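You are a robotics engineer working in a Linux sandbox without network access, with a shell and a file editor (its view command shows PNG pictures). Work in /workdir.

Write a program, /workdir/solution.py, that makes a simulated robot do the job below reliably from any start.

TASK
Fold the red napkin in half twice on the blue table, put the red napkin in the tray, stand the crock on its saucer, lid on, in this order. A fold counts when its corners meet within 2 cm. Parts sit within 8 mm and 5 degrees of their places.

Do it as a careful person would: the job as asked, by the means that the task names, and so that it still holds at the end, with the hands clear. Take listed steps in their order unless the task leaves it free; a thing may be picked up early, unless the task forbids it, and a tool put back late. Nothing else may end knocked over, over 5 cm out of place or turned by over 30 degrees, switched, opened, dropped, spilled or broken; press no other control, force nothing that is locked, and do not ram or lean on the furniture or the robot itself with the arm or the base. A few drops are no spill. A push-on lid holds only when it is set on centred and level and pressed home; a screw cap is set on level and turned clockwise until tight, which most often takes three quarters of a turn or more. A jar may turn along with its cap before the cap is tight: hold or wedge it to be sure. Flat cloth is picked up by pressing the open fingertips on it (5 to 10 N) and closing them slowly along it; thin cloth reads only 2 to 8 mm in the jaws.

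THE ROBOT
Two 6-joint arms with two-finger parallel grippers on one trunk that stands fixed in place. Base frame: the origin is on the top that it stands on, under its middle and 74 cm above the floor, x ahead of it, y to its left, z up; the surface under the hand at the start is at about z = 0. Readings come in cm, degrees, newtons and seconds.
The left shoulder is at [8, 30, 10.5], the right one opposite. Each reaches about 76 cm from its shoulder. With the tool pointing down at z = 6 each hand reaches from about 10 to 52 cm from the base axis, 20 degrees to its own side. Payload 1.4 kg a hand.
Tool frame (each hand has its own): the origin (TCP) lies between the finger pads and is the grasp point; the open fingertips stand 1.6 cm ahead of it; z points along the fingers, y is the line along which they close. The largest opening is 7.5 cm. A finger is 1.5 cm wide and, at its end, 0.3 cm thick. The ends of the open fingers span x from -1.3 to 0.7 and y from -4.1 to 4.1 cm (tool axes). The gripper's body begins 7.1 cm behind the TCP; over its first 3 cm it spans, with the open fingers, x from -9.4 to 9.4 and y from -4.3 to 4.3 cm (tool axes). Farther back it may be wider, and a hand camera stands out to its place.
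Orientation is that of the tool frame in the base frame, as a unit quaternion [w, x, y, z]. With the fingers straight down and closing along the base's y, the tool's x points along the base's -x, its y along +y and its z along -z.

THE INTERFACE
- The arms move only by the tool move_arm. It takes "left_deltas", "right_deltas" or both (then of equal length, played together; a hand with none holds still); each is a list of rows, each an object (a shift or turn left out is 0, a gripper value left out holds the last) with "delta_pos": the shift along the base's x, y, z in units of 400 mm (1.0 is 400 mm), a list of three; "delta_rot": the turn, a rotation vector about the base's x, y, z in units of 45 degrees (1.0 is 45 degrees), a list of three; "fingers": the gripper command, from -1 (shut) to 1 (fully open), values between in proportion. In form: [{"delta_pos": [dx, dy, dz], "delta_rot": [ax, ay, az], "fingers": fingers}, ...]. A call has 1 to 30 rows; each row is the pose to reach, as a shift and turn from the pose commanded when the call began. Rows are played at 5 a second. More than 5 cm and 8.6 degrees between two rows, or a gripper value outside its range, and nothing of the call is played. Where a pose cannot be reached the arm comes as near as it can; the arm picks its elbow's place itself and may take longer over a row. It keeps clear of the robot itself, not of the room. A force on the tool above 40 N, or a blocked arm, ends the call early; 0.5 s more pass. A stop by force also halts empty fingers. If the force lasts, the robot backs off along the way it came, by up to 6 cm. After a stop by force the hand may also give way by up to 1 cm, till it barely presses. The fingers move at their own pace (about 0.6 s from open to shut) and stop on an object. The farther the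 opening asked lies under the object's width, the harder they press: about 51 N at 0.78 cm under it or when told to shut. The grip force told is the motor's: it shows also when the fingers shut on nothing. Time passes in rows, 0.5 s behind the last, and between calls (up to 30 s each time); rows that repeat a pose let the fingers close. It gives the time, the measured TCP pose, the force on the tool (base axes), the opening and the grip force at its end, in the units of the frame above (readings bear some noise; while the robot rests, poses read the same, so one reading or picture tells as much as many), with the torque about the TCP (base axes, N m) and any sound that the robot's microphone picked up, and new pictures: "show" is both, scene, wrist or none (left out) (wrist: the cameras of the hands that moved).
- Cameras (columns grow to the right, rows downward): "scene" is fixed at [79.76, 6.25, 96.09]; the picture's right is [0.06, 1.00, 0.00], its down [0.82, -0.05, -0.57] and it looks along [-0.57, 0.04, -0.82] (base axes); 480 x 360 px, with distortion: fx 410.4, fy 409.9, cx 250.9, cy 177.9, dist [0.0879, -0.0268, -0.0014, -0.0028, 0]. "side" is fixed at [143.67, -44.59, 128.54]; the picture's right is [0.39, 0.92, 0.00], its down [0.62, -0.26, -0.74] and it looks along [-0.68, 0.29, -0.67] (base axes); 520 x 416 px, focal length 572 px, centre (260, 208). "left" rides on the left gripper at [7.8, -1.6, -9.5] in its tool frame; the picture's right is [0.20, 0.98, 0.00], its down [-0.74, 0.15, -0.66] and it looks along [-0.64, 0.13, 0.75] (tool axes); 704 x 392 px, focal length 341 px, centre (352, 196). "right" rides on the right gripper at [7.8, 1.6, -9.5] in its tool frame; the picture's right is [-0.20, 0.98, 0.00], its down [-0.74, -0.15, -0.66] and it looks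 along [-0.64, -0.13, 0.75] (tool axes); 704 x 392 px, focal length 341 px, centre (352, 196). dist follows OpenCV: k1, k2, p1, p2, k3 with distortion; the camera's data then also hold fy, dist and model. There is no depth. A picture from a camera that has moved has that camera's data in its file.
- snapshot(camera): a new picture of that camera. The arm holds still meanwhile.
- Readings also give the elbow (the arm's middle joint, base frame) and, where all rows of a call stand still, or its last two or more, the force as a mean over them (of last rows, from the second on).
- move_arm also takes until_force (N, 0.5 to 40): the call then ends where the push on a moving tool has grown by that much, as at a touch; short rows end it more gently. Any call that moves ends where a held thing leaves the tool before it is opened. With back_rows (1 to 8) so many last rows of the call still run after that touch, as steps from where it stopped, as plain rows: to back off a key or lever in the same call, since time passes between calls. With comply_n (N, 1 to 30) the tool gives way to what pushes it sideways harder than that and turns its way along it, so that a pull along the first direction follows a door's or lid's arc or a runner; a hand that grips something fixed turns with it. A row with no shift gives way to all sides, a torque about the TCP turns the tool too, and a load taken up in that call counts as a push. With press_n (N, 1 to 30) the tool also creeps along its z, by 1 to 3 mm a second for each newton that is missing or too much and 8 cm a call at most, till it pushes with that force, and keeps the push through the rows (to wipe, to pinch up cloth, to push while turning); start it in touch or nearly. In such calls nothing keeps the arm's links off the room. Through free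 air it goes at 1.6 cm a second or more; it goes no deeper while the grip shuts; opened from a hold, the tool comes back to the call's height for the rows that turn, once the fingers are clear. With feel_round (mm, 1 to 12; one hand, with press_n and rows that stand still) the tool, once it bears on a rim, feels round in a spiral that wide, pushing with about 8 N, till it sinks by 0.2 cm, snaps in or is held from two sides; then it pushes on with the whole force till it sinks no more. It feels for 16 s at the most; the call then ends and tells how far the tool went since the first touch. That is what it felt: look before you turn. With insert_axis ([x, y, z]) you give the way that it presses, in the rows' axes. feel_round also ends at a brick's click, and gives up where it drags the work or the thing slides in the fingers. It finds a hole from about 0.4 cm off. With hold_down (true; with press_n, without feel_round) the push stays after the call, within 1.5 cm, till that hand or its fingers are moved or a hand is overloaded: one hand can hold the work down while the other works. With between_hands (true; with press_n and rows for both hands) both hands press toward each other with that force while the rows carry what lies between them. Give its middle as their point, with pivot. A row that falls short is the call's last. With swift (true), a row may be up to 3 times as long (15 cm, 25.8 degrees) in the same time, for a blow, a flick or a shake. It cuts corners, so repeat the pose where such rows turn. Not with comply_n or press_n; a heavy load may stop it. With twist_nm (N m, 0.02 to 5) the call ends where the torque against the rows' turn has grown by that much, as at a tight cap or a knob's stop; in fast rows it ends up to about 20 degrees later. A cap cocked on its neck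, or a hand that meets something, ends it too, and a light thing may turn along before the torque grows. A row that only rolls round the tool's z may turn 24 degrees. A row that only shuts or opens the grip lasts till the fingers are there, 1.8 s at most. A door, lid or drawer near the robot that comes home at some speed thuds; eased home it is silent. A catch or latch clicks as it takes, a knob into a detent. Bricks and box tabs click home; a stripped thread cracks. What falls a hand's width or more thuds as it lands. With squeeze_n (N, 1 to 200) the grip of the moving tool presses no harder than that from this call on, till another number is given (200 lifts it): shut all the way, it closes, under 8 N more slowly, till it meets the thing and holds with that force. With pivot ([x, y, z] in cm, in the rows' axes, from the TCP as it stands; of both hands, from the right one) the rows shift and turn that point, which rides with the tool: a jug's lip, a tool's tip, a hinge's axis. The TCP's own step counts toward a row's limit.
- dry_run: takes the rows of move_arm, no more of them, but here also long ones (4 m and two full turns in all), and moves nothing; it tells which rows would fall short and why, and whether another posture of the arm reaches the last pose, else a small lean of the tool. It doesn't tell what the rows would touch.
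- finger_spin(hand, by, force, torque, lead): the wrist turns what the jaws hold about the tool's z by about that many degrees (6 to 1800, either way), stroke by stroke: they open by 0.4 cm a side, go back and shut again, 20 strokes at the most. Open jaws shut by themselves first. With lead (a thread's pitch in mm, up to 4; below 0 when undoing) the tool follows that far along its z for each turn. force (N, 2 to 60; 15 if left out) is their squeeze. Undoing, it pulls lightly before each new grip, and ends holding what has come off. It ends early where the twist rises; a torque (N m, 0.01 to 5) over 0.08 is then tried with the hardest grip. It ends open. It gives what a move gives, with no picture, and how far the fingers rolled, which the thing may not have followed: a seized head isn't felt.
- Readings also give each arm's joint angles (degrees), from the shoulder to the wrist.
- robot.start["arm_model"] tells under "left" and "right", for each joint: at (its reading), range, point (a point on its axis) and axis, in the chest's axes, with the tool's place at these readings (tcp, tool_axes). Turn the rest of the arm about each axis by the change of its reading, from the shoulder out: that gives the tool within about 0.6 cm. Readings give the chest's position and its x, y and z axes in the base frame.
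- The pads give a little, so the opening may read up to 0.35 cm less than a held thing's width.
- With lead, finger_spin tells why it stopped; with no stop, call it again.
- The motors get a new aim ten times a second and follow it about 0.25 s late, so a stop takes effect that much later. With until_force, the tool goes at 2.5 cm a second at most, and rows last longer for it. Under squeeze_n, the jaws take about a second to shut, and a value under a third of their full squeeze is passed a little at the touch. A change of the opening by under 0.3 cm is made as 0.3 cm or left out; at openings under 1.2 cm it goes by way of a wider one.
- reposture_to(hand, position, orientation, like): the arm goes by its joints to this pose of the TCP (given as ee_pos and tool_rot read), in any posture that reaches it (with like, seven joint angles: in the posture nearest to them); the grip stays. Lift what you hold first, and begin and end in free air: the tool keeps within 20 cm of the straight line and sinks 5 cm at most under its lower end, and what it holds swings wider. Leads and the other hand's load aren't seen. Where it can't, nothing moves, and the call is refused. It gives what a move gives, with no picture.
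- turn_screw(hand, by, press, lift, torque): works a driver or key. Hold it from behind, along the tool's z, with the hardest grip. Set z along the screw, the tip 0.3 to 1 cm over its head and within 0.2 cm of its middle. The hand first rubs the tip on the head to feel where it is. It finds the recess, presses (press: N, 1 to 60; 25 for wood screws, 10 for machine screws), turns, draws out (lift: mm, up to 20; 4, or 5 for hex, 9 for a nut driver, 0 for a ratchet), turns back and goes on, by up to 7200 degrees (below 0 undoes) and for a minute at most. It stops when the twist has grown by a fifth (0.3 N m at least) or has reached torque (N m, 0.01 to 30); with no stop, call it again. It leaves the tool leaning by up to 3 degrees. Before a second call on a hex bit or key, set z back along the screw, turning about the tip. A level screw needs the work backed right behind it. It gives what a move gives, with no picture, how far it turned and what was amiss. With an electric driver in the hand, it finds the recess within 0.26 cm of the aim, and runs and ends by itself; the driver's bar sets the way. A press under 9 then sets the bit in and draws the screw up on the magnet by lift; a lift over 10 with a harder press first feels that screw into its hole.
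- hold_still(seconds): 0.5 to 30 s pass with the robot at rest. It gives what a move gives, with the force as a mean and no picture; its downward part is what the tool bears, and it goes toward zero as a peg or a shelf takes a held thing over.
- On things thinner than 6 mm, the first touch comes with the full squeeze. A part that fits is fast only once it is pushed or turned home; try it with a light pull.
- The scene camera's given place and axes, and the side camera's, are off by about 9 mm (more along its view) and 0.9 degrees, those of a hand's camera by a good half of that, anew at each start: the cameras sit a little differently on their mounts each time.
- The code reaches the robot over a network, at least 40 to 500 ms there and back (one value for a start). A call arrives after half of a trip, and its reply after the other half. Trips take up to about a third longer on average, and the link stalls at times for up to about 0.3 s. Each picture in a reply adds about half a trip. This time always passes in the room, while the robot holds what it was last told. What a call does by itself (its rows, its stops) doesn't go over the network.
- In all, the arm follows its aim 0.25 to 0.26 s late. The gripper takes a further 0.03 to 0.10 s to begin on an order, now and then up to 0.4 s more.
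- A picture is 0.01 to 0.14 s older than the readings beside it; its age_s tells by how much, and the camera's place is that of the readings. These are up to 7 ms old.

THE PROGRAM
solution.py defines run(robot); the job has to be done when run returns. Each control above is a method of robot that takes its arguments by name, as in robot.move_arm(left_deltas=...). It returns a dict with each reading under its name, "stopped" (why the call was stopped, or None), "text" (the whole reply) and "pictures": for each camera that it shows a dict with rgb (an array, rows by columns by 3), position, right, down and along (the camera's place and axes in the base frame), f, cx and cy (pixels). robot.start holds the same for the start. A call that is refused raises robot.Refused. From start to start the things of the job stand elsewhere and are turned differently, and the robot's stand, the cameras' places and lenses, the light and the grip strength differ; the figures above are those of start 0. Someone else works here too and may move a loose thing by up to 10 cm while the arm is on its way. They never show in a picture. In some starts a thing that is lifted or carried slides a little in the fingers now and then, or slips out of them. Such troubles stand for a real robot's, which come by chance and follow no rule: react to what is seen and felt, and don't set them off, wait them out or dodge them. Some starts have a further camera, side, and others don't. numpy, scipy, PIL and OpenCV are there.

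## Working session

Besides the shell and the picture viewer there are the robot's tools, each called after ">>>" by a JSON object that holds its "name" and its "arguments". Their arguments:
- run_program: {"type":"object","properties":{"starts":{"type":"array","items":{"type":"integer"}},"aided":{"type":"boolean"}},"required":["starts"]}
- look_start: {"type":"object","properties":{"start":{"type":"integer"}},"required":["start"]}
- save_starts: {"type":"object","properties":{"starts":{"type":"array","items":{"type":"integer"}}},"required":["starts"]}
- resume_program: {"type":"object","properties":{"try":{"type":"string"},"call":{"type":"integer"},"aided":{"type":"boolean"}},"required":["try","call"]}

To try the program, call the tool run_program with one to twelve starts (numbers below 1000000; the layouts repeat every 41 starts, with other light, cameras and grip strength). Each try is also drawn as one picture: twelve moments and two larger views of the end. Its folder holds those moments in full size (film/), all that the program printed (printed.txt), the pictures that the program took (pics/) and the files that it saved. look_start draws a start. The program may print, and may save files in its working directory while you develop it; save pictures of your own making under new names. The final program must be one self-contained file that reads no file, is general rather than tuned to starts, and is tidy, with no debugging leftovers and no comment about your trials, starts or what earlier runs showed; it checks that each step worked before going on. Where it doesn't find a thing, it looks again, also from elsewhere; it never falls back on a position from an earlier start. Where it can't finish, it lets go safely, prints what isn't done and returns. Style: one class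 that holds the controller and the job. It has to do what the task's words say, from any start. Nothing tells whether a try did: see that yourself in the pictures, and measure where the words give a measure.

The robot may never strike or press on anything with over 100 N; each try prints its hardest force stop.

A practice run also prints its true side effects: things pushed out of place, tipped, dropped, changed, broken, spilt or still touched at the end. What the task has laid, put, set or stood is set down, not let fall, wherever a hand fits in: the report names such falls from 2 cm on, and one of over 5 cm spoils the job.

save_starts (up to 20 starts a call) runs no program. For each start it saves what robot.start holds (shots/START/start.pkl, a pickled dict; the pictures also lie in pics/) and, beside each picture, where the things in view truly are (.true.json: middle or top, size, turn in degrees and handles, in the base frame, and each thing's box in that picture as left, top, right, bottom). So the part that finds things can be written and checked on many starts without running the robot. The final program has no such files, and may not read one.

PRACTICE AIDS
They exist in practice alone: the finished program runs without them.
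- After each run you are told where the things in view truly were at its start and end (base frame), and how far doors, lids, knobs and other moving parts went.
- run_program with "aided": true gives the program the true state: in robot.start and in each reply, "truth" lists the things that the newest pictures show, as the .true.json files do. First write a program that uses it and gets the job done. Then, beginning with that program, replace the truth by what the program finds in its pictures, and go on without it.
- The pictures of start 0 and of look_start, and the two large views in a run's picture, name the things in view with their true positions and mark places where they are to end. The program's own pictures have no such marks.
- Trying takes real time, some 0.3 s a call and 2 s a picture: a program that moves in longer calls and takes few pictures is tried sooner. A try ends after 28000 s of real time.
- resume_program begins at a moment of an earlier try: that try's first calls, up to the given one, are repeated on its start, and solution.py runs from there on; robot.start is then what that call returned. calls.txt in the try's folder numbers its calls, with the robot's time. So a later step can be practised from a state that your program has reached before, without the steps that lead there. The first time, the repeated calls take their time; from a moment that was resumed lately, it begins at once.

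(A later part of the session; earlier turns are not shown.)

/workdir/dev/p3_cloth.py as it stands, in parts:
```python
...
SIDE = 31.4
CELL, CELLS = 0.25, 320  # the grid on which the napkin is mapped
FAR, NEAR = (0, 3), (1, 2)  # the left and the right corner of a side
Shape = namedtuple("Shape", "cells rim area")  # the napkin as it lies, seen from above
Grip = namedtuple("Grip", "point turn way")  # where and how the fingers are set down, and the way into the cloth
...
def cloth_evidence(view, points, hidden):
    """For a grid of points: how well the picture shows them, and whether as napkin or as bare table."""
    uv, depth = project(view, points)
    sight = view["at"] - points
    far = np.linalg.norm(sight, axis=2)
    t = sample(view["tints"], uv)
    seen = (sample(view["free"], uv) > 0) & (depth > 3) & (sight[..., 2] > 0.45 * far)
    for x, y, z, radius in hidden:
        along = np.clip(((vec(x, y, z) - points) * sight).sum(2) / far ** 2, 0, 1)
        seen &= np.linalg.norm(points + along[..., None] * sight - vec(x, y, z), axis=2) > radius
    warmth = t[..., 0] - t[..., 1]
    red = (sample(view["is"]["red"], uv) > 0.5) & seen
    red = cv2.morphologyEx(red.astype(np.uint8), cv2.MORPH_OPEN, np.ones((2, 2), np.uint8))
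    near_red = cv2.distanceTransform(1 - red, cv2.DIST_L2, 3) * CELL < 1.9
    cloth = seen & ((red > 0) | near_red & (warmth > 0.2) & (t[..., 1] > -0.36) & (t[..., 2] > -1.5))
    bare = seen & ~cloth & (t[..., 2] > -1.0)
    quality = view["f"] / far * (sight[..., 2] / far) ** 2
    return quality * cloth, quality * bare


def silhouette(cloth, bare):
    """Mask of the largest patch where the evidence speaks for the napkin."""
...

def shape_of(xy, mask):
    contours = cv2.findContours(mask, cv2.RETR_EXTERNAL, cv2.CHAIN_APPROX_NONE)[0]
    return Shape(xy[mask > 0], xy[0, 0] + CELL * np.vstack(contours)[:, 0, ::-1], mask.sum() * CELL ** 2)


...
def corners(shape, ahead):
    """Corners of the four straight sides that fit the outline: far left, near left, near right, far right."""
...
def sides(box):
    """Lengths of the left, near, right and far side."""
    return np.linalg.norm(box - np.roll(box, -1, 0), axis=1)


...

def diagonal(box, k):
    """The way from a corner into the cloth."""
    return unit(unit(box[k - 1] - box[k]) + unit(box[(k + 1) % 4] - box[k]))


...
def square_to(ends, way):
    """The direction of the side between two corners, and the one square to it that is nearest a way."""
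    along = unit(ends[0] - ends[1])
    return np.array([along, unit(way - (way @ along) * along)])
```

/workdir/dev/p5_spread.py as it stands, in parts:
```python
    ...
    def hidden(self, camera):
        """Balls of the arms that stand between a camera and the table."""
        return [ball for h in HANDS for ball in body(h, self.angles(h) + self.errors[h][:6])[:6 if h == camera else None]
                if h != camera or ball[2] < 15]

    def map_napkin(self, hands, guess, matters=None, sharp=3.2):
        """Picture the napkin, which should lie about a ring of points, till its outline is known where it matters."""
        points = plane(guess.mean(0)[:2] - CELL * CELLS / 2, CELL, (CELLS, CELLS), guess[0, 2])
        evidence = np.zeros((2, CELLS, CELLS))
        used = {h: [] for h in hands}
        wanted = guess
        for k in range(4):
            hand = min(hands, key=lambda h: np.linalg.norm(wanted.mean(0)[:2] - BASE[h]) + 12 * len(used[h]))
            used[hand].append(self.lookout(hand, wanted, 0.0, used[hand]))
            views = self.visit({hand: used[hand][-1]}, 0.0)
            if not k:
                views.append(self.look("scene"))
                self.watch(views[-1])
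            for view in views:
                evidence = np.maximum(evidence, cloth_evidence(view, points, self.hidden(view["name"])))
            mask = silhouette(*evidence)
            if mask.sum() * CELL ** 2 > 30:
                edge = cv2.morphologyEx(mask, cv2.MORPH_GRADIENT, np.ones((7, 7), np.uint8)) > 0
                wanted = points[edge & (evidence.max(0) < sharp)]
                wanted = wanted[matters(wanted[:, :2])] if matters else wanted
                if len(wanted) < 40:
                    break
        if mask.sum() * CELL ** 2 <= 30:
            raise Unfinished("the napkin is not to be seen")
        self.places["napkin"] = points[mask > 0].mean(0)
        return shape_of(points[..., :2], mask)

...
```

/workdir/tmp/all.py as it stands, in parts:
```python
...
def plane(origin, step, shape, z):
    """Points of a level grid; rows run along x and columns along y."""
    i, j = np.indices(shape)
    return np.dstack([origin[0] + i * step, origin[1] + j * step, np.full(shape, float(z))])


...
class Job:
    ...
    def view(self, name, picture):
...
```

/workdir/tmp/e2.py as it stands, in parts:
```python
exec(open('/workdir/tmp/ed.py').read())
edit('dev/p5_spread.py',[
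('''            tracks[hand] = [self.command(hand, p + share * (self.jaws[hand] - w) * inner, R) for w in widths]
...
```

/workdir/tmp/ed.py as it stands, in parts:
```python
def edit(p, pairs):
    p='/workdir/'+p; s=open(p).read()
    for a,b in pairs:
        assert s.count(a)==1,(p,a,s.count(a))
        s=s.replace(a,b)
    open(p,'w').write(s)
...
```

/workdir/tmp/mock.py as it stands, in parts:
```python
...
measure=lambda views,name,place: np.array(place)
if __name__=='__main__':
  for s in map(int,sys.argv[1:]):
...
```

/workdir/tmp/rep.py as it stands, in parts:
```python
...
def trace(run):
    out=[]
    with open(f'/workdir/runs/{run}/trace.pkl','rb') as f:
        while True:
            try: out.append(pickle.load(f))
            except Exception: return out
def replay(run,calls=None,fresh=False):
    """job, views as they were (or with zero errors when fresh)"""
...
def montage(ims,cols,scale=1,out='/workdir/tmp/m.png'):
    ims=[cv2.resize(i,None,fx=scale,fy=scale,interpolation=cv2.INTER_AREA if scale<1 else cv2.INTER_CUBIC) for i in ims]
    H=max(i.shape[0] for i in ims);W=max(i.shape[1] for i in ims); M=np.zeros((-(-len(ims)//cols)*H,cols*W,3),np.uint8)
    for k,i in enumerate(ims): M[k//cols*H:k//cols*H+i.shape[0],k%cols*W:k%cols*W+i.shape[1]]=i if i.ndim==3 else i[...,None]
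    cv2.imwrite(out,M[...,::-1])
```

```bash
cd /workdir; cat dev/dev_tail.py dev/xh.py dev/x14.py dev/build.sh; cat tmp/ed.py tmp/rep.py; ls runs | tail -30
```

```text
import pickle, time, traceback, os
np.set_printoptions(precision=2, suppress=True, linewidth=200)
NAMES = {"saucer": "saucer", "lid": "crock lid", "crock": "soup crock", "tray": "tray", "napkin": "red napkin"}


class Spy:
    """Passes calls on to the robot and notes what comes back."""
    def __init__(self, robot, job):
        self._r, self._j, self.start, self.Refused = robot, job, robot.start, robot.Refused

    def __getattr__(self, name):
        def call(**kw):
            r = getattr(self._r, name)(**kw)
            self._j.note(name, kw, r)
            return r
        return call


def brief(x):
    if isinstance(x, np.ndarray):
        return str(np.round(x, 1).tolist()) if x.size < 10 else "..."
    if isinstance(x, dict) and "rgb" in x:
        return "view"
    if isinstance(x, dict):
        return "{" + " ".join(f"{k[0]}:{brief(v)}" for k, v in x.items()) + "}"
    if isinstance(x, Shape):
        return f"shape{x.area:.0f}"
    if isinstance(x, (tuple, list)):
        return "(" + " ".join(brief(v) for v in x if not (isinstance(v, np.ndarray) and v.shape == (3, 3))) + ")"
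    if isinstance(x, float):
        return f"{x:.2f}"
    return "" if callable(x) else str(x)


class Dev(Job):
    def __init__(self, robot):
        self.truth, self.calls, self.shots, self.t0, self.depth = {}, 0, 0, time.time(), 0
        self.logf = open("log.txt", "w")
        self.trace = open("trace.pkl", "wb")
        super().__init__(Spy(robot, self))
        self.calls = -1
        self.note("start", {}, robot.start)

    def note(self, name, kw, r):
        self.calls += 1
        for t in r.get("truth") or []:
            old = self.truth.get(t["name"])
            if old and t["name"] in ("saucer", "crock lid", "soup crock", "tray") and np.linalg.norm(np.subtract(old["centre"], t["centre"])) > 0.25:
                self.log("   moved", t["name"], old["centre"], t["centre"], "tilt", t["tilt"])
            self.truth[t["name"]] = t
        if name not in ("snapshot", "start"):
            extra = [l[:220] for l in r["text"].split("\n") if not l.startswith(("left_", "right_", "time", "chest", "left joints", "right joints", "stops so far"))]
            if extra:
                self.log("   !", name, extra)
            if "left_ee_pos" in r:
                pickle.dump(("move", self.calls, {h: self.aimed(h) for h in HANDS}, {k: v for k, v in r.items() if k not in ("pictures", "text")}), self.trace)

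    def log(self, *a):
        print(f"[{self.calls} {self.state['time']:.0f}s]" + " " * self.depth, *a, file=self.logf, flush=True)

    def view(self, name, picture):
        v = super().view(name, picture)
        pickle.dump(("view", self.calls, name, {k: x for k, x in picture.items() if k != "rgb"}, {k: x for k, x in self.state.items() if k not in ("pictures", "text")},
                     {k: x.copy() for k, x in self.errors.items()}, {k: None if x is None else np.array(x) for k, x in self.places.items()}, dict(self.truth)), self.trace)
        self.trace.flush()
        v["call"] = self.calls
        return v

    def say(self, h, tag=""):
        p, R = self.pose(h)
        self.log(tag, h, p, "lag", self.reading(h)[0] - self.aim[h][0], "F", self.state.get(h + "_mean force", self.state[h + "_force"]), "w", self.width(h))

    def nap(self, tag=""):
        t = self.truth.get("red napkin")
        if t:
            C = np.array(t["own_corners"])
            d = lambda a, b: round(float(np.linalg.norm(C[a] - C[b])), 1)
            self.log("   nap", tag, t["own_corners"], t["lies_open"], t["top_z"], "sides", d(0, 1), d(2, 3), "|", d(1, 2), d(3, 0), "diag", d(0, 2), d(1, 3))
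            return C

    def report_places(self):
        self.log("errors", self.errors["left"], self.errors["right"])
        if self.truth:
            self.log("place err", *[f"{n} {self.places[n][:2] - self.truth[NAMES[n]]['centre'][:2]}" for n in STUFF], "yaw", self.places["tray"][2])

    def survey(self):
        super().survey()
        self.report_places()

    def plan_zone(self):
        r = super().plan_zone()
        self.log("zone", self.middle, heading(self.axes[:, 0]), self.near, r)
        pickle.dump(("zone", self.calls, dict(middle=self.middle, axes=self.axes, near=self.near, far=self.far, inside=self.inside)), self.trace)
        return r

    def map_napkin(self, hands, guess, matters=None, **kw):
        shape = super().map_napkin(hands, guess, matters, **kw)
        box = corners(shape, self.axes[:, 0])
        self.log(f"map area {shape.area:.0f}", "box", brief(box), "sides", sides(box), "blunt", blunt(shape, box), f"ragged {ragged(shape.rim, box):.2f}")
        self.nap()
        pickle.dump(("shape", self.calls, tuple(shape), self.truth.get("red napkin")), self.trace)
        return shape

    def pinch(self, grips, opening, *a, **kw):
        spots = super().pinch(grips, opening, *a, **kw)
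        for h in grips:
            R = grips[h][1]
            self.log("pinch", h, brief(grips[h][0]), "at", spots[h], "op", opening, "y", brief(R[:, 1]), "z", brief(R[:, 2]), "w", self.width(h), offs(self, h))
        return spots

    def let_go(self, hands, *a):
        self.log("let_go", {h: brief(self.tip(h)) for h in hands}); self.nap("held")
        return super().let_go(hands, *a)

    def locate(self, name, hand):
        view = super().locate(name, hand); p = self.places[name]
        t = self.truth.get(NAMES[name])
        self.log("locate", name, hand, p, *(["err", p[:2] - t["centre"][:2], "foot", t["foot_top_z"], "tilt", t["tilt"]] if t else []))
        return view

    def watch(self, *a):
        moved = super().watch(*a)
        if moved:
            self.log("WATCH", {n: self.places[n] for n in moved})
        return moved

    def set_down(self, name, hand, *a):
        self.look(hand)
        super().set_down(name, hand, *a)
        self.say(hand, "down")
        t = self.truth.get(NAMES[name])
        if t:
            self.log("down", t["centre"], t["foot_top_z"], t["tilt"])


def traced(name):
    inner = getattr(Dev, name)

    def call(self, *a, **kw):
        self.log(">", name, *map(brief, a))
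        self.depth += 1
        try:
            r = inner(self, *a, **kw)
        except Unfinished as e:
            self.log("X", name, e)
            raise
        finally:
            self.depth -= 1
        if r is not None:
            self.log("<", name, brief(r))
        return r
    setattr(Dev, name, call)


for _n in ("spread", "open_out", "draw_out", "lay_out", "take_side", "drawn", "smooth", "fold_once", "fold_again", "to_tray", "put_down", "stack", "move", "make_way", "lay", "park"):
    if hasattr(Dev, _n):
        traced(_n)


def offs(j, h):
    if "red napkin" not in j.truth:
        return ""
    d = np.linalg.norm(np.array(j.truth["red napkin"]["own_corners"]) - j.tip(h), axis=1)
    return f"corner {d.argmin()} at {d.min():.1f}"


def run(robot):
    job = Dev(robot)
    try:
        experiment(job)
    except Exception:
        job.log(traceback.format_exc())
        print("EXC")
    job.log("real", round(time.time() - job.t0))


def resume(j):
    import base64, zlib
    key = min(RESUME, key=lambda k: abs(k[0] - j.state["time"]) + abs(k[1] - j.state["left_ee_pos"][0]))
    d = RESUME[key]
    j.errors = {k: np.array(v) for k, v in d["errors"].items()}
    j.places = {k: None if v is None else np.array(v) for k, v in d["places"].items()}
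    j.aim = {h: forward(h, np.array(q)) for h, q in d["aim"].items()}
    j.jaws = {h: 0.0 if j.width(h) < 1.2 else j.width(h) for h in HANDS}
    for k, v in d["zone"].items():
        setattr(j, k, np.array(v) if isinstance(v, list) else v)
    top = np.frombuffer(zlib.decompress(base64.b64decode(d["top"])), np.uint8).reshape(MAP_SHAPE).copy()
    j.inside = cv2.distanceTransform(top, cv2.DIST_L2, 3) * MAP_STEP - 1
    pickle.dump(("zone", j.calls, dict(middle=j.middle, axes=j.axes, near=j.near, far=j.far, inside=j.inside)), j.trace)
    j.log("resume", d["name"], d["k"])
    return d["k"]


def own(j):
    return np.array(j.truth["red napkin"]["own_corners"])


def meet(j):
    C = own(j)
    D = np.linalg.norm(C[:, None] - C[None], axis=2)
    return round(float(min(max(D[0, 1], D[2, 3]), max(D[1, 2], D[3, 0]))), 1), round(float(D.max()), 1)


def ev(j, tag, **kw):
    pickle.dump(("ev", j.calls, tag, dict(kw, C=own(j), t=j.state["time"])), j.trace)
    j.trace.flush()


def pairs(j, tag):
    C = own(j)
    m = meet(j)
    if m[1] < 12:
        b = C[:, 2].argmin()
        j.log("P", tag, m, *[np.round(c - C[0] * (1, 1, 0), 1) for c in C], "top", j.truth["red napkin"]["top_z"])
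    else:
        ps = min(([(0, 1), (3, 2)], [(1, 2), (0, 3)]), key=lambda ps: sum(np.linalg.norm(C[a] - C[b]) for a, b in ps))
        j.log("P", tag, m, *[f"{a}-{b} {np.round(C[a, :2] - C[b, :2], 1)} z {C[a, 2]} {C[b, 2]} at {C[b, :2]}" for a, b in ps], "top", j.truth["red napkin"]["top_z"])


def experiment(j):
    k = int(os.getcwd().split("start")[-1]) // 41
    mapper, release, pinch, folded = j.map_napkin, j.release, j.pinch, j.folded

    def check(shape, box, length):
        try:
            Job.check(j, shape, box, length)
            j.log("NEAT yes", meet(j))
        except Unfinished:
            j.log("NEAT no", meet(j))
        ev(j, "check", box=box, length=length)
        pairs(j, "lies")

    def spy_map(*a, **kw):
        if j.state["time"] > LIMIT + 130 * j.folding:
            raise TimeoutError()
        return mapper(*a, **kw)

    def spy_release(hands):
        j.look("scene")
        pairs(j, "held")
        ev(j, "release", tips={h: j.tip(h) for h in hands}, z={h: j.pose(h)[1][:, 2] for h in hands})
        j.log("lean", [round(math.degrees(math.acos(-j.pose(h)[1][2, 2]))) for h in hands])
        release(hands)

    def spy_pinch(grips, *a, **kw):
        if j.folding:
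            ev(j, "pinch", grips={h: tuple(g) for h, g in grips.items()})
        r = pinch(grips, *a, **kw)
        if j.folding:
            for h in r:
                j.look(h)
            j.look("scene")
            pairs(j, "pinched")
            ev(j, "pinched", spots=r, w={h: j.width(h) for h in r}, tips={h: j.tip(h) for h in r})
        return r
    j.check, j.map_napkin, j.release, j.pinch, j.folding = check, spy_map, spy_release, spy_pinch, False
    j.prepare()
    while j.state["time"] < LIMIT:
        try:
            j.folding = False
            j.WIDE, j.EDGE = (4.5, 6.0)[k % 2], (3.6, 6.0, 4.6)[k % 3]
            grips = j.spread()
            j.folding = True
            j.log("variant", j.WIDE, j.EDGE)
            k += 1
            ev(j, "flat", variant=(j.WIDE, j.EDGE))
            box = j.fold_once(grips)
            j.log("FOLD1", meet(j))
            if meet(j)[0] > 5:
                continue
            box = j.fold_again(box)
            j.log("FOLD2", meet(j))
            if meet(j)[1] > 6:
                continue
            box = j.to_tray(box)
            j.log("TRAY", meet(j), j.truth["red napkin"]["centre"], j.truth["tray"]["centre"])
            break
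        except TimeoutError:
            break
        except Exception as e:
            j.log(repr(e) if isinstance(e, Unfinished) else traceback.format_exc()[-500:])
            j.put_down()
    j.put_down()


LIMIT = 280
#!/bin/bash
# build.sh [experiment file]: without an argument the final program
cd /workdir/dev
if [ -z "$1" ]; then cat p[0-9]*.py main.py > ../solution.py; else cat p[0-9]*.py dev_tail.py res.py xh.py "$1" > ../solution.py; fi
python3 -m py_compile ../solution.py && date
cd /tmp && python3 -c "import sys; sys.path.insert(0,'/workdir'); import solution; print('import ok')"
def edit(p, pairs):
    p='/workdir/'+p; s=open(p).read()
    for a,b in pairs:
        assert s.count(a)==1,(p,a,s.count(a))
        s=s.replace(a,b)
    open(p,'w').write(s)
def between(p,a,b,new):
    p='/workdir/'+p; s=open(p).read(); i=s.index(a); k=s.index(b,i) if b else len(s)
    open(p,'w').write(s[:i]+new+s[k:])
import json,glob,pickle,sys,os
open('/workdir/tmp/all.py','w').write(''.join(open(_f).read() for _f in sorted(glob.glob('/workdir/dev/p[0-9]*.py')))); exec(compile(open('/workdir/tmp/all.py').read(),'/workdir/tmp/all.py','exec'))
np.set_printoptions(precision=2,suppress=True,linewidth=200)
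NAMES = {"saucer": "saucer", "lid": "crock lid", "crock": "soup crock", "tray": "tray", "napkin": "red napkin"}
def things(s):
    T={}
    for f in glob.glob(f'/workdir/shots/{s}/pics/*.true.json') or glob.glob(f'/workdir/shots/{s%41}/pics/*.true.json'):
        for t in json.load(open(f))['things']: T[t['name']]=t
    return T
class FakeRobot:
    def __init__(s,start): s.start=start
def trace(run):
    out=[]
    with open(f'/workdir/runs/{run}/trace.pkl','rb') as f:
        while True:
            try: out.append(pickle.load(f))
            except Exception: return out
def replay(run,calls=None,fresh=False):
    """job, views as they were (or with zero errors when fresh)"""
    tr=[t for t in trace(run) if t[0]=='view']; j=Job(FakeRobot(tr[0][4])); V=[]
    files={n:iter(sorted(glob.glob(f'/workdir/runs/{run}/pics/*_{n}.png'),key=lambda f:int(f.split('/')[-1].split('_')[0]))[-sum(t[2]==n for t in tr):]) for n in ('left','right','scene','side')}
    for _,call,name,pic,state,errors,places,truth in tr:
        f=next(files[name])
        if calls is not None and call not in calls: continue
        j.state=state
        if not fresh: j.errors=errors; j.places=places
        v=j.view(name,dict(pic,rgb=cv2.imread(f)[...,::-1].copy())); v['call']=call; v['truth']=truth; v['places']=places; V.append(v)
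    return j,V
def montage(ims,cols,scale=1,out='/workdir/tmp/m.png'):
    ims=[cv2.resize(i,None,fx=scale,fy=scale,interpolation=cv2.INTER_AREA if scale<1 else cv2.INTER_CUBIC) for i in ims]
    H=max(i.shape[0] for i in ims);W=max(i.shape[1] for i in ims); M=np.zeros((-(-len(ims)//cols)*H,cols*W,3),np.uint8)
    for k,i in enumerate(ims): M[k//cols*H:k//cols*H+i.shape[0],k%cols*W:k%cols*W+i.shape[1]]=i if i.ndim==3 else i[...,None]
    cv2.imwrite(out,M[...,::-1])
017_start979
018_start202
018_start206
018_start293
018_start345
018_start372
018_start439
018_start470
018_start494
018_start540
018_start586
018_start660
018_start702
019_start540
020_start540
021_start540
022_start540
023_start1038
023_start1082
023_start1129
023_start1174
023_start1218
023_start1263
023_start1272
023_start820
023_start864
023_start907
023_start952
023_start994
024_start1129
```

```bash
cd /workdir; cat tmp/top.py tmp/f2.py tmp/f3.py; grep -h -E "FOLD|TRAY|variant|NEAT" runs/023_start*/log.txt | head -60
```

```text
import sys
exec(open('/workdir/tmp/rep.py').read())
# top.py PX COLS run:from:to ... : every hand picture in the range, rectified onto the table round the napkin
S=int(sys.argv[1]); ims=[]
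for arg in sys.argv[3:]:
    run,a,b,*w=arg.split(':'); j,V=replay(run,range(int(a),int(b)+1)); W=float(w[0]) if w else 44
    for v in V:
        if v['name'] not in HANDS: continue
        C=np.array(v['truth']['red napkin']['own_corners']); m=(C.max(0)+C.min(0))[:2]/2 if W>30 else np.array(v['truth']['red napkin']['centre'][:2])
        g=(S/2-np.indices((S,S)).transpose(1,2,0))*W/S+m
        uv,d=project(v,np.dstack([g,np.full((S,S),.3)]))
        im=cv2.remap(v['rgb'],uv[...,0].astype(np.float32),uv[...,1].astype(np.float32),cv2.INTER_CUBIC)
        for i,c in enumerate(C):
            p=v['at']+(c-v['at'])*(v['at'][2]-.3)/(v['at'][2]-c[2])
            cv2.circle(im,tuple(np.round(S/2-(p[:2]-m)[::-1]*S/W).astype(int).tolist()),3,[(255,255,0),(0,255,0),(0,255,255),(255,0,255)][i],-1)
        cv2.putText(im,f"{run[9:]}:{v['call']} z "+' '.join(f'{c[2]:.1f}' for c in C),(3,14),0,.45,(255,255,0)); ims.append(im)
montage(ims,int(sys.argv[2]))
import sys
exec(open('/workdir/tmp/rep.py').read())
np.set_printoptions(precision=1,suppress=True,linewidth=200)
for s in (1038,1129,1218,1263,864,952):
    T=trace(f'023_start{s}'); E=[t for t in T if t[0]=='ev']; g=lambda n:[e[3] for e in E if e[2]==n][0]
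    C=g('flat')['C']; tips=g('pinched')['spots']; L,R=tips['left'][:2],tips['right'][:2]
    y=unit(L-R); x=vec(y[1],-y[0]); o=(L+R)/2; f=lambda P:(P[...,:2]-o)@np.array([x,y]).T
    print(s,'flat',*[f"{k}{f(C[k])}" for k in range(4)],'z',C[:,2])
    C=g('pinched')['C']; print('   pinched',*[f"{k}{f(C[k])}" for k in range(4)], 'tips',f(g('pinched')['tips']['left']),f(g('pinched')['tips']['right']))
    r=g('release'); C=r['C']; L,R=r['tips']['left'][:2],r['tips']['right'][:2]; y=unit(L-R); x=vec(y[1],-y[0]); o=(L+R)/2
    print('   held   ',*[f"{k}{f(C[k])}" for k in range(4)],'span %.1f'%np.linalg.norm(L-R),'was %.1f'%np.linalg.norm((tips['left']-tips['right'])[:2]),'z %.1f %.1f'%(r['tips']['left'][2],r['tips']['right'][2]))
import re,sys,glob,numpy as np
np.set_printoptions(precision=1,suppress=True,linewidth=200,sign=' ')
for run in sys.argv[1:]:
  for f in sorted(glob.glob(f'/workdir/runs/{run}_*/log.txt')):
    L=open(f).read().split('\n'); naps=[]; before=None
    for l in L:
        m=re.search(r'nap (\w*) (\[\[.*\]\])',l)
        if m: naps.append((m.group(1),np.array(eval(m.group(2)))))
        m=re.search(r'map area \d+ box (\[\[.*\]\]) sides',l)
        if m: box=np.array(eval(m.group(1)))
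        m=re.search(r'pinch (\w+) \[(.*?)\] .* op ([\d.]+) y (\[.*?\]) .* w ([\d.]+) corner',l)
        if m: before=naps[-1][1]; bb=box; pt=np.array(eval(m.group(2))); info=f"op {m.group(3)} w {m.group(5)}"
        if 'FOLD2' in l:
            C=naps[-1][1]; d=np.linalg.norm(before[:,:2]-pt,axis=1); mv,st=np.argsort(d)[:2],np.argsort(d)[2:]
            w=before[st,:2].mean(0)-before[mv,:2].mean(0); w/=np.linalg.norm(w); n=np.array([w[1],-w[0]]); n*=np.sign(n@(before[:,:2].mean(0)-bb.mean(0)))
            A=np.array([w,n]).T; near=lambda p:bb[np.linalg.norm(bb-p,axis=1).argmin()]
            s0,e0=near(before[mv,:2].mean(0)),near(before[st,:2].mean(0))
            F=lambda P,o,s=1:' '.join(f"{s*a:4.1f},{b:4.1f}" for a,b in (P[:,:2]-o)@A)
            print(f[14:-8].replace('_start',':'),info,'| mv0',F(before[mv],s0,-1),'| mv1',F(C[mv],e0),'| st0',F(before[st],e0),'| st1',F(C[st],e0),'z',C[mv,2],C[st,2])
[119 187s] variant 6.0 6.0
[141 221s]  NEAT no (2.6, 32.1)
[141 221s] FOLD1 (2.6, 32.1)
[127 199s] variant 6.0 3.6
[150 236s]  NEAT yes (2.0, 32.0)
[150 236s] FOLD1 (2.0, 32.0)
[145 206s] variant 4.5 6.0
[161 232s] variant 6.0 4.6
[185 265s]  NEAT yes (2.6, 31.9)
[185 265s] FOLD1 (2.6, 31.9)
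[170 258s] variant 4.5 3.6
[195 298s]  NEAT yes (2.5, 32.3)
[195 298s] FOLD1 (2.5, 32.3)
[136 221s] variant 6.0 6.0
[134 225s] variant 6.0 3.6
[157 268s]  NEAT yes (2.4, 31.4)
[157 268s] FOLD1 (2.4, 31.4)
[153 231s] variant 6.0 4.6
[176 267s]  NEAT no (4.4, 31.0)
[176 267s] FOLD1 (4.4, 31.0)
```

```bash
cd /workdir; rm -f tmp/m.png; timeout 200 python3 tmp/top.py 480 3 023_start1129:122:127 023_start1129:145:150 023_start864:128:134 023_start864:152:157
```

```text
(no output)
```

View /workdir/tmp/m.png

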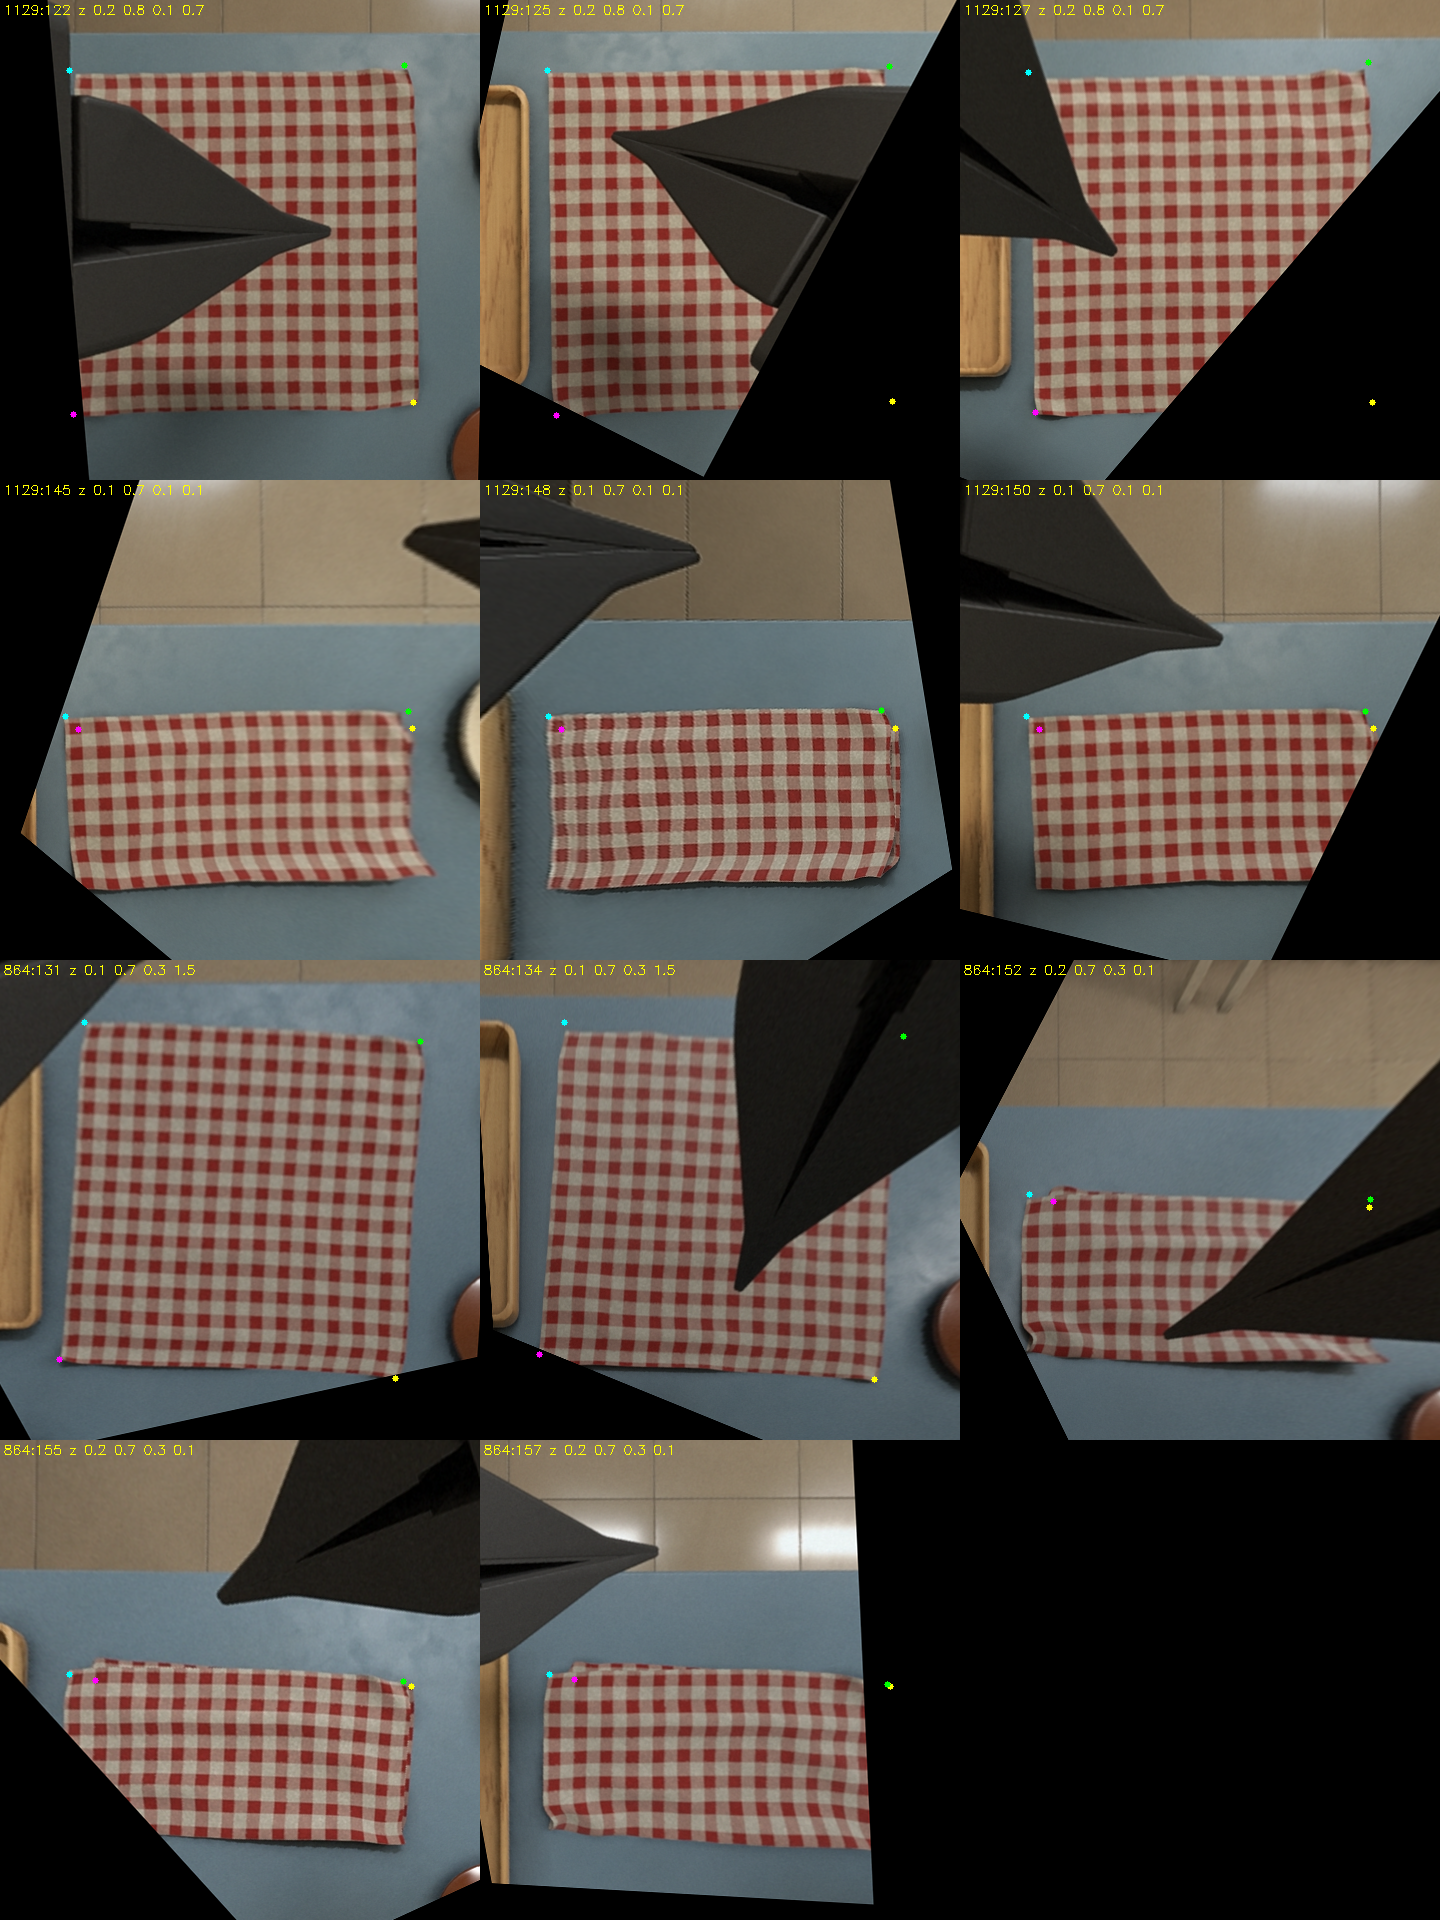

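```bash
cd /workdir; timeout 200 python3 tmp/f2.py; grep -h -E "P lies" runs/023_start*/log.txt | cut -c1-220
```

```text
1038 flat 0[ 15.2 -15.4] 1[-14.5 -14. ] 2[-16.1  14.8] 3[14.5 15. ] z [0.6 1.7 0.1 0.1]
   pinched 0[ 12.4 -15.4] 1[-12.9 -13.3] 2[-11.8  16.3] 3[11.8 15.4] tips [-0.3 13.5] [ -0.  -13.4]
   held    0[ 11.9 -15.6] 1[ 12.1 -13.2] 2[11.6 16.5] 3[11.8 15.2] span 26.8 was 27.1 z 2.3 1.9
1129 flat 0[-15.1 -15.3] 1[ 15.5 -15. ] 2[16.  15.8] 3[-15.4  15.6] z [0.2 0.8 0.1 0.7]
   pinched 0[-12.  -15.8] 1[ 13.3 -14.5] 2[13.  16.4] 3[-13.8  14.7] tips [-0.4 13.8] [ -0.4 -13.8]
   held    0[ 12.3 -15.9] 1[ 13.8 -14.9] 2[13.9 16. ] 3[12.6 15. ] span 27.6 was 27.4 z 1.4 2.3
1218 flat 0[-15.4 -15.6] 1[ 15.6 -14.7] 2[15.2 15.9] 3[-14.9  14.7] z [0.1 0.5 0.1 1.7]
   pinched 0[-14.1 -15.5] 1[ 13.1 -15.1] 2[12.9 16. ] 3[-13.3  15.1] tips [-0.5 13.8] [ -0.5 -13.8]
   held    0[ 12.7 -15.5] 1[ 13.9 -14.7] 2[13.  16.4] 3[11.6 14.2] span 26.9 was 27.4 z 2.4 1.7
1263 flat 0[-15.3  15.4] 1[15.3 14.7] 2[ 15.2 -16.1] 3[-15.1 -14.7] z [1.1 0.1 0.1 0.6]
   pinched 0[-13.3  16.2] 1[13.1 14.7] 2[ 13.4 -15.9] 3[-13.4 -14.5] tips [-0.2 13.8] [ -0.5 -13.6]
   held    0[12.1 16.5] 1[13.2 15.1] 2[ 13.5 -15.7] 3[ 12.4 -13.4] span 26.7 was 27.5 z 2.4 2.4
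864 flat 0[-15.8 -15.1] 1[ 15.1 -15.6] 2[15.6 15. ] 3[-15.2  15.6] z [0.1 0.7 0.3 1.5]
   pinched 0[-12.8 -15.1] 1[ 12.8 -14.5] 2[11.2 16.2] 3[-13.1  15.2] tips [-0.1 13.7] [ -0.5 -13.8]
   held    0[ 13.6 -14.8] 1[ 13.7 -14. ] 2[12.  16.7] 3[11.9 14.3] span 27.4 was 27.3 z 1.9 1.9
952 flat 0[ 14.9 -16.6] 1[-13.8 -15.2] 2[-15.4  14.5] 3[15.8 14.6] z [0.1 0.9 0.4 0.1]
   pinched 0[ 14.4 -16.7] 1[-11.2 -15. ] 2[-12.4  14.8] 3[15.2 14.7] tips [-0.4 13.5] [ -0.4 -13.5]
   held    0[ 15.1 -16.2] 1[ 10.6 -15.4] 2[12.  14.8] 3[13.5 13.1] span 26.7 was 27.0 z 2.3 2.3
[141 221s]  P lies (2.6, 32.1) 0-1 [-0.2 -2.4] z 1.0 0.1 at [44.2  3.6] 3-2 [ 0.1 -1.4] z 0.2 0.1 at [44.1 33.3] top 1.6
[150 236s]  P lies (2.0, 32.0) 0-1 [-1.5 -1.1] z 0.1 0.7 at [43.5 -6. ] 3-2 [-1.2 -1.2] z 0.1 0.1 at [43.1 24.9] top 2.7
[185 265s]  P lies (2.6, 31.9) 0-1 [-1.1 -0.8] z 1.1 0.7 at [ 43.2 -27.5] 3-2 [-1.4 -2.2] z 0.1 0.1 at [42.6  3.6] top 1.7
[195 298s]  P lies (2.5, 32.3) 0-1 [-1.   1.4] z 0.2 0.1 at [44.5 25. ] 3-2 [-1.1  2.3] z 0.1 0.1 at [44.7 -5.9] top 1.8
[157 268s]  P lies (2.4, 31.4) 0-1 [-0.3 -0.8] z 0.2 0.7 at [41.7 -6.3] 3-2 [-0.5 -2.3] z 0.1 0.3 at [42.5 24.3] top 1.6
[176 267s]  P lies (4.4, 31.0) 0-1 [ 4.3 -0.9] z 0.1 0.8 at [ 36.1 -18.2] 3-2 [ 1.5 -1.6] z 0.1 0.1 at [37.6 11.8] top 1.8
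```

```bash
cd /workdir; cp -r dev dev_bak024; cat > tmp/e1.py <<'EOF'
exec(open('/workdir/tmp/ed.py').read())
edit('dev/p3_cloth.py',[
('Shape = namedtuple("Shape", "cells rim area")  # the napkin as it lies, seen from above',
 'CHECK = SIDE / 13  # from one stripe of its pattern to the next\nShape = namedtuple("Shape", "cells red rim area")  # the napkin as it lies, seen from above'),
('''    """For a grid of points: how well the picture shows them, and whether as napkin or as bare table."""''',
 '''    """For a grid of points: how well the picture shows them as napkin, how well as bare table, and how red."""'''),
('    return quality * cloth, quality * bare\n','    return np.array([quality * cloth, quality * bare, t[..., 0]])\n'),
('def shape_of(xy, mask):','def shape_of(xy, mask, red):'),
('return Shape(xy[mask > 0], xy[0, 0]','return Shape(xy[mask > 0], red[mask > 0], xy[0, 0]'),
('def diagonal(box, k):','''def stripes(shape, box, k, toward):
    """How far the first stripe of the top layer's pattern lies inside the side from corner k toward another, near corner k."""
    along, inner = square_to(box[[toward, k]], box.mean(0) - box[k])
    s, d = ((shape.cells - box[k]) @ np.transpose([along, inner])).T
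    weight = (np.abs(s - 5.5) < 3.5) * np.maximum(1 - np.abs(d - 1.2 - CHECK) / CHECK, 0)
    wave = weight * (shape.red - weight @ shape.red / max(weight.sum(), 1)) @ np.exp(2j * np.pi * d / CHECK)
    return np.angle(wave) / (2 * np.pi) * CHECK


def diagonal(box, k):'''),
])
edit('dev/p5_spread.py',[
('        evidence = np.zeros((2, CELLS, CELLS))\n','        evidence, red = np.zeros((2, CELLS, CELLS)), np.zeros((CELLS, CELLS))\n'),
('''                evidence = np.maximum(evidence, cloth_evidence(view, points, self.hidden(view["name"])))
''','''                new = cloth_evidence(view, points, self.hidden(view["name"]))
                evidence, red = np.maximum(evidence, new[:2]), np.where(new[0] > evidence[0], new[2], red)
'''),
('return shape_of(points[..., :2], mask)','return shape_of(points[..., :2], mask, red)'),
])
EOF
python3 tmp/e1.py
cat > tmp/ph.py <<'EOF'
import sys
exec(open('/workdir/tmp/rep.py').read())
def remap(run,lo,hi,z,middle):
    j,V=replay(run,set(range(0,12))|set(range(lo,hi+1)))
    T={t[1]:t for t in trace(run) if t[0]=='view'}
    points=plane(middle[:2]-CELL*CELLS/2,CELL,(CELLS,CELLS),z); evidence,red=np.zeros((2,CELLS,CELLS)),np.zeros((CELLS,CELLS))
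    for v in V:
        if v['call']<lo: continue
        j.state=T[v['call']][4]
        new=cloth_evidence(v,points,j.hidden(v['name']))
        evidence,red=np.maximum(evidence,new[:2]),np.where(new[0]>evidence[0],new[2],red)
    mask=silhouette(*evidence)
    return shape_of(points[...,:2],mask,red),red*mask
def mapcalls(run,call):
    """first view call of the map that ended at this call"""
    T=trace(run); sc=[t[1] for t in T if t[0]=='view' and t[2]=='scene' and t[1]<=call]
    return sc[-1]-1
if __name__=='__main__':
  ims=[]
  for s in (1038,1129,1218,1263,864,952):
    run=f'023_start{s}'; T=trace(run); E=[t for t in T if t[0]=='ev']; ck=[e for e in E if e[2]=='check'][0]; fl=[e for e in E if e[2]=='flat' and e[1]<ck[1]][-1]
    ax=[t for t in T if t[0]=='zone'][-1][2]['axes']; out=[]
    for e,z in ((fl,.3),(ck,.6)):
        sh,im=remap(run,mapcalls(run,e[1]),e[1],z,e[3]['C'].mean(0)-(0 if z<.5 else 7)*ax[:,0]); box=corners(sh,ax[:,0])
        out.append(np.array([stripes(sh,box,*k) for k in ((0,1),(3,2),(0,3),(3,0))])); ims.append(np.clip(im[80:240,80:240][::-1,::-1]*150,0,255).astype(np.uint8))
    C=ck[3]['C']; A=square_to(box[[0,3]],box[0]-box[1])
    print(s,'flat',out[0],'protr L R hemL hemR',(out[1]-out[0]+.6)%CHECK-.6,'sides',sides(box))
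    C0=fl[3]['C']; far=np.argsort(-(C0@ax[:,0]))
    for k,sg in ((0,1),(3,-1)):
        ids=np.argsort(np.linalg.norm(C[:,:2]-box[k],axis=1))[:2]
        print('    ',k,*[f"{'top' if i in far[:2] else 'bot'}{i} {(box[k]-C[i,:2])@A.T*(sg,1)} z{C[i,2]}" for i in sorted(ids,key=lambda i:i not in far[:2])])
  montage(ims,4,2.5)
EOF
rm -f tmp/m.png; timeout 500 python3 tmp/ph.py
```

```text
1038 flat [ 0.95 -0.29 -0.05 -0.33] protr L R hemL hemR [ 0.84 -0.16 -0.06  1.4 ] sides [15.13 31.71 15.76 32.78]
     0 top3 [1.69 0.46] z0.2 bot2 [0.29 0.49] z0.1
     3 top0 [0.44 2.26] z1.0 bot1 [2.83 1.93] z0.1
1129 flat [ 0.93 -0.45  0.93  0.82] protr L R hemL hemR [-0.1   0.98 -0.1   0.12] sides [15.82 31.82 15.86 32.45]
     0 top2 [-0.21 -0.1 ] z0.1 bot3 [0.95 1.13] z0.1
     3 top1 [1.76 0.41] z0.7 bot0 [0.71 1.94] z0.1
1218 flat [ 0.95 -0.33  0.61  0.84] protr L R hemL hemR [-0.07  0.86  0.3  -0.09] sides [15.76 31.15 15.78 32.63]
     0 top2 [0.2 0.8] z0.1 bot3 [2.4 2.2] z0.1
     3 top1 [1.33 0.2 ] z0.7 bot0 [0.53 1.3 ] z1.1
1263 flat [-0.24  0.95  0.84  0.9 ] protr L R hemL hemR [ 0.7  -0.03  0.06  0.31] sides [15.46 32.   16.16 32.01]
     0 top1 [0.84 0.43] z0.1 bot0 [-0.58  1.4 ] z0.2
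     3 top2 [0.27 0.9 ] z0.1 bot3 [2.59 1.95] z0.1
864 flat [ 0.94 -0.44  1.1   0.93] protr L R hemL hemR [ 0.1   0.47  0.61 -0.01] sides [16.34 31.99 15.47 32.22]
     0 top2 [0.47 1.46] z0.3 bot3 [2.79 1.84] z0.1
     3 top1 [1.16 0.57] z0.7 bot0 [0.34 0.82] z0.2
952 flat [ 0.93 -0.62 -0.26 -0.56] protr L R hemL hemR [ 0.05  0.32 -0.07  0.24] sides [17.51 31.73 17.51 31.73]
     0 top3 [2.75 2.07] z0.1 bot2 [1.15 3.58] z0.1
     3 top0 [-0.32  0.77] z0.1 bot1 [0.58 5.07] z0.8
```

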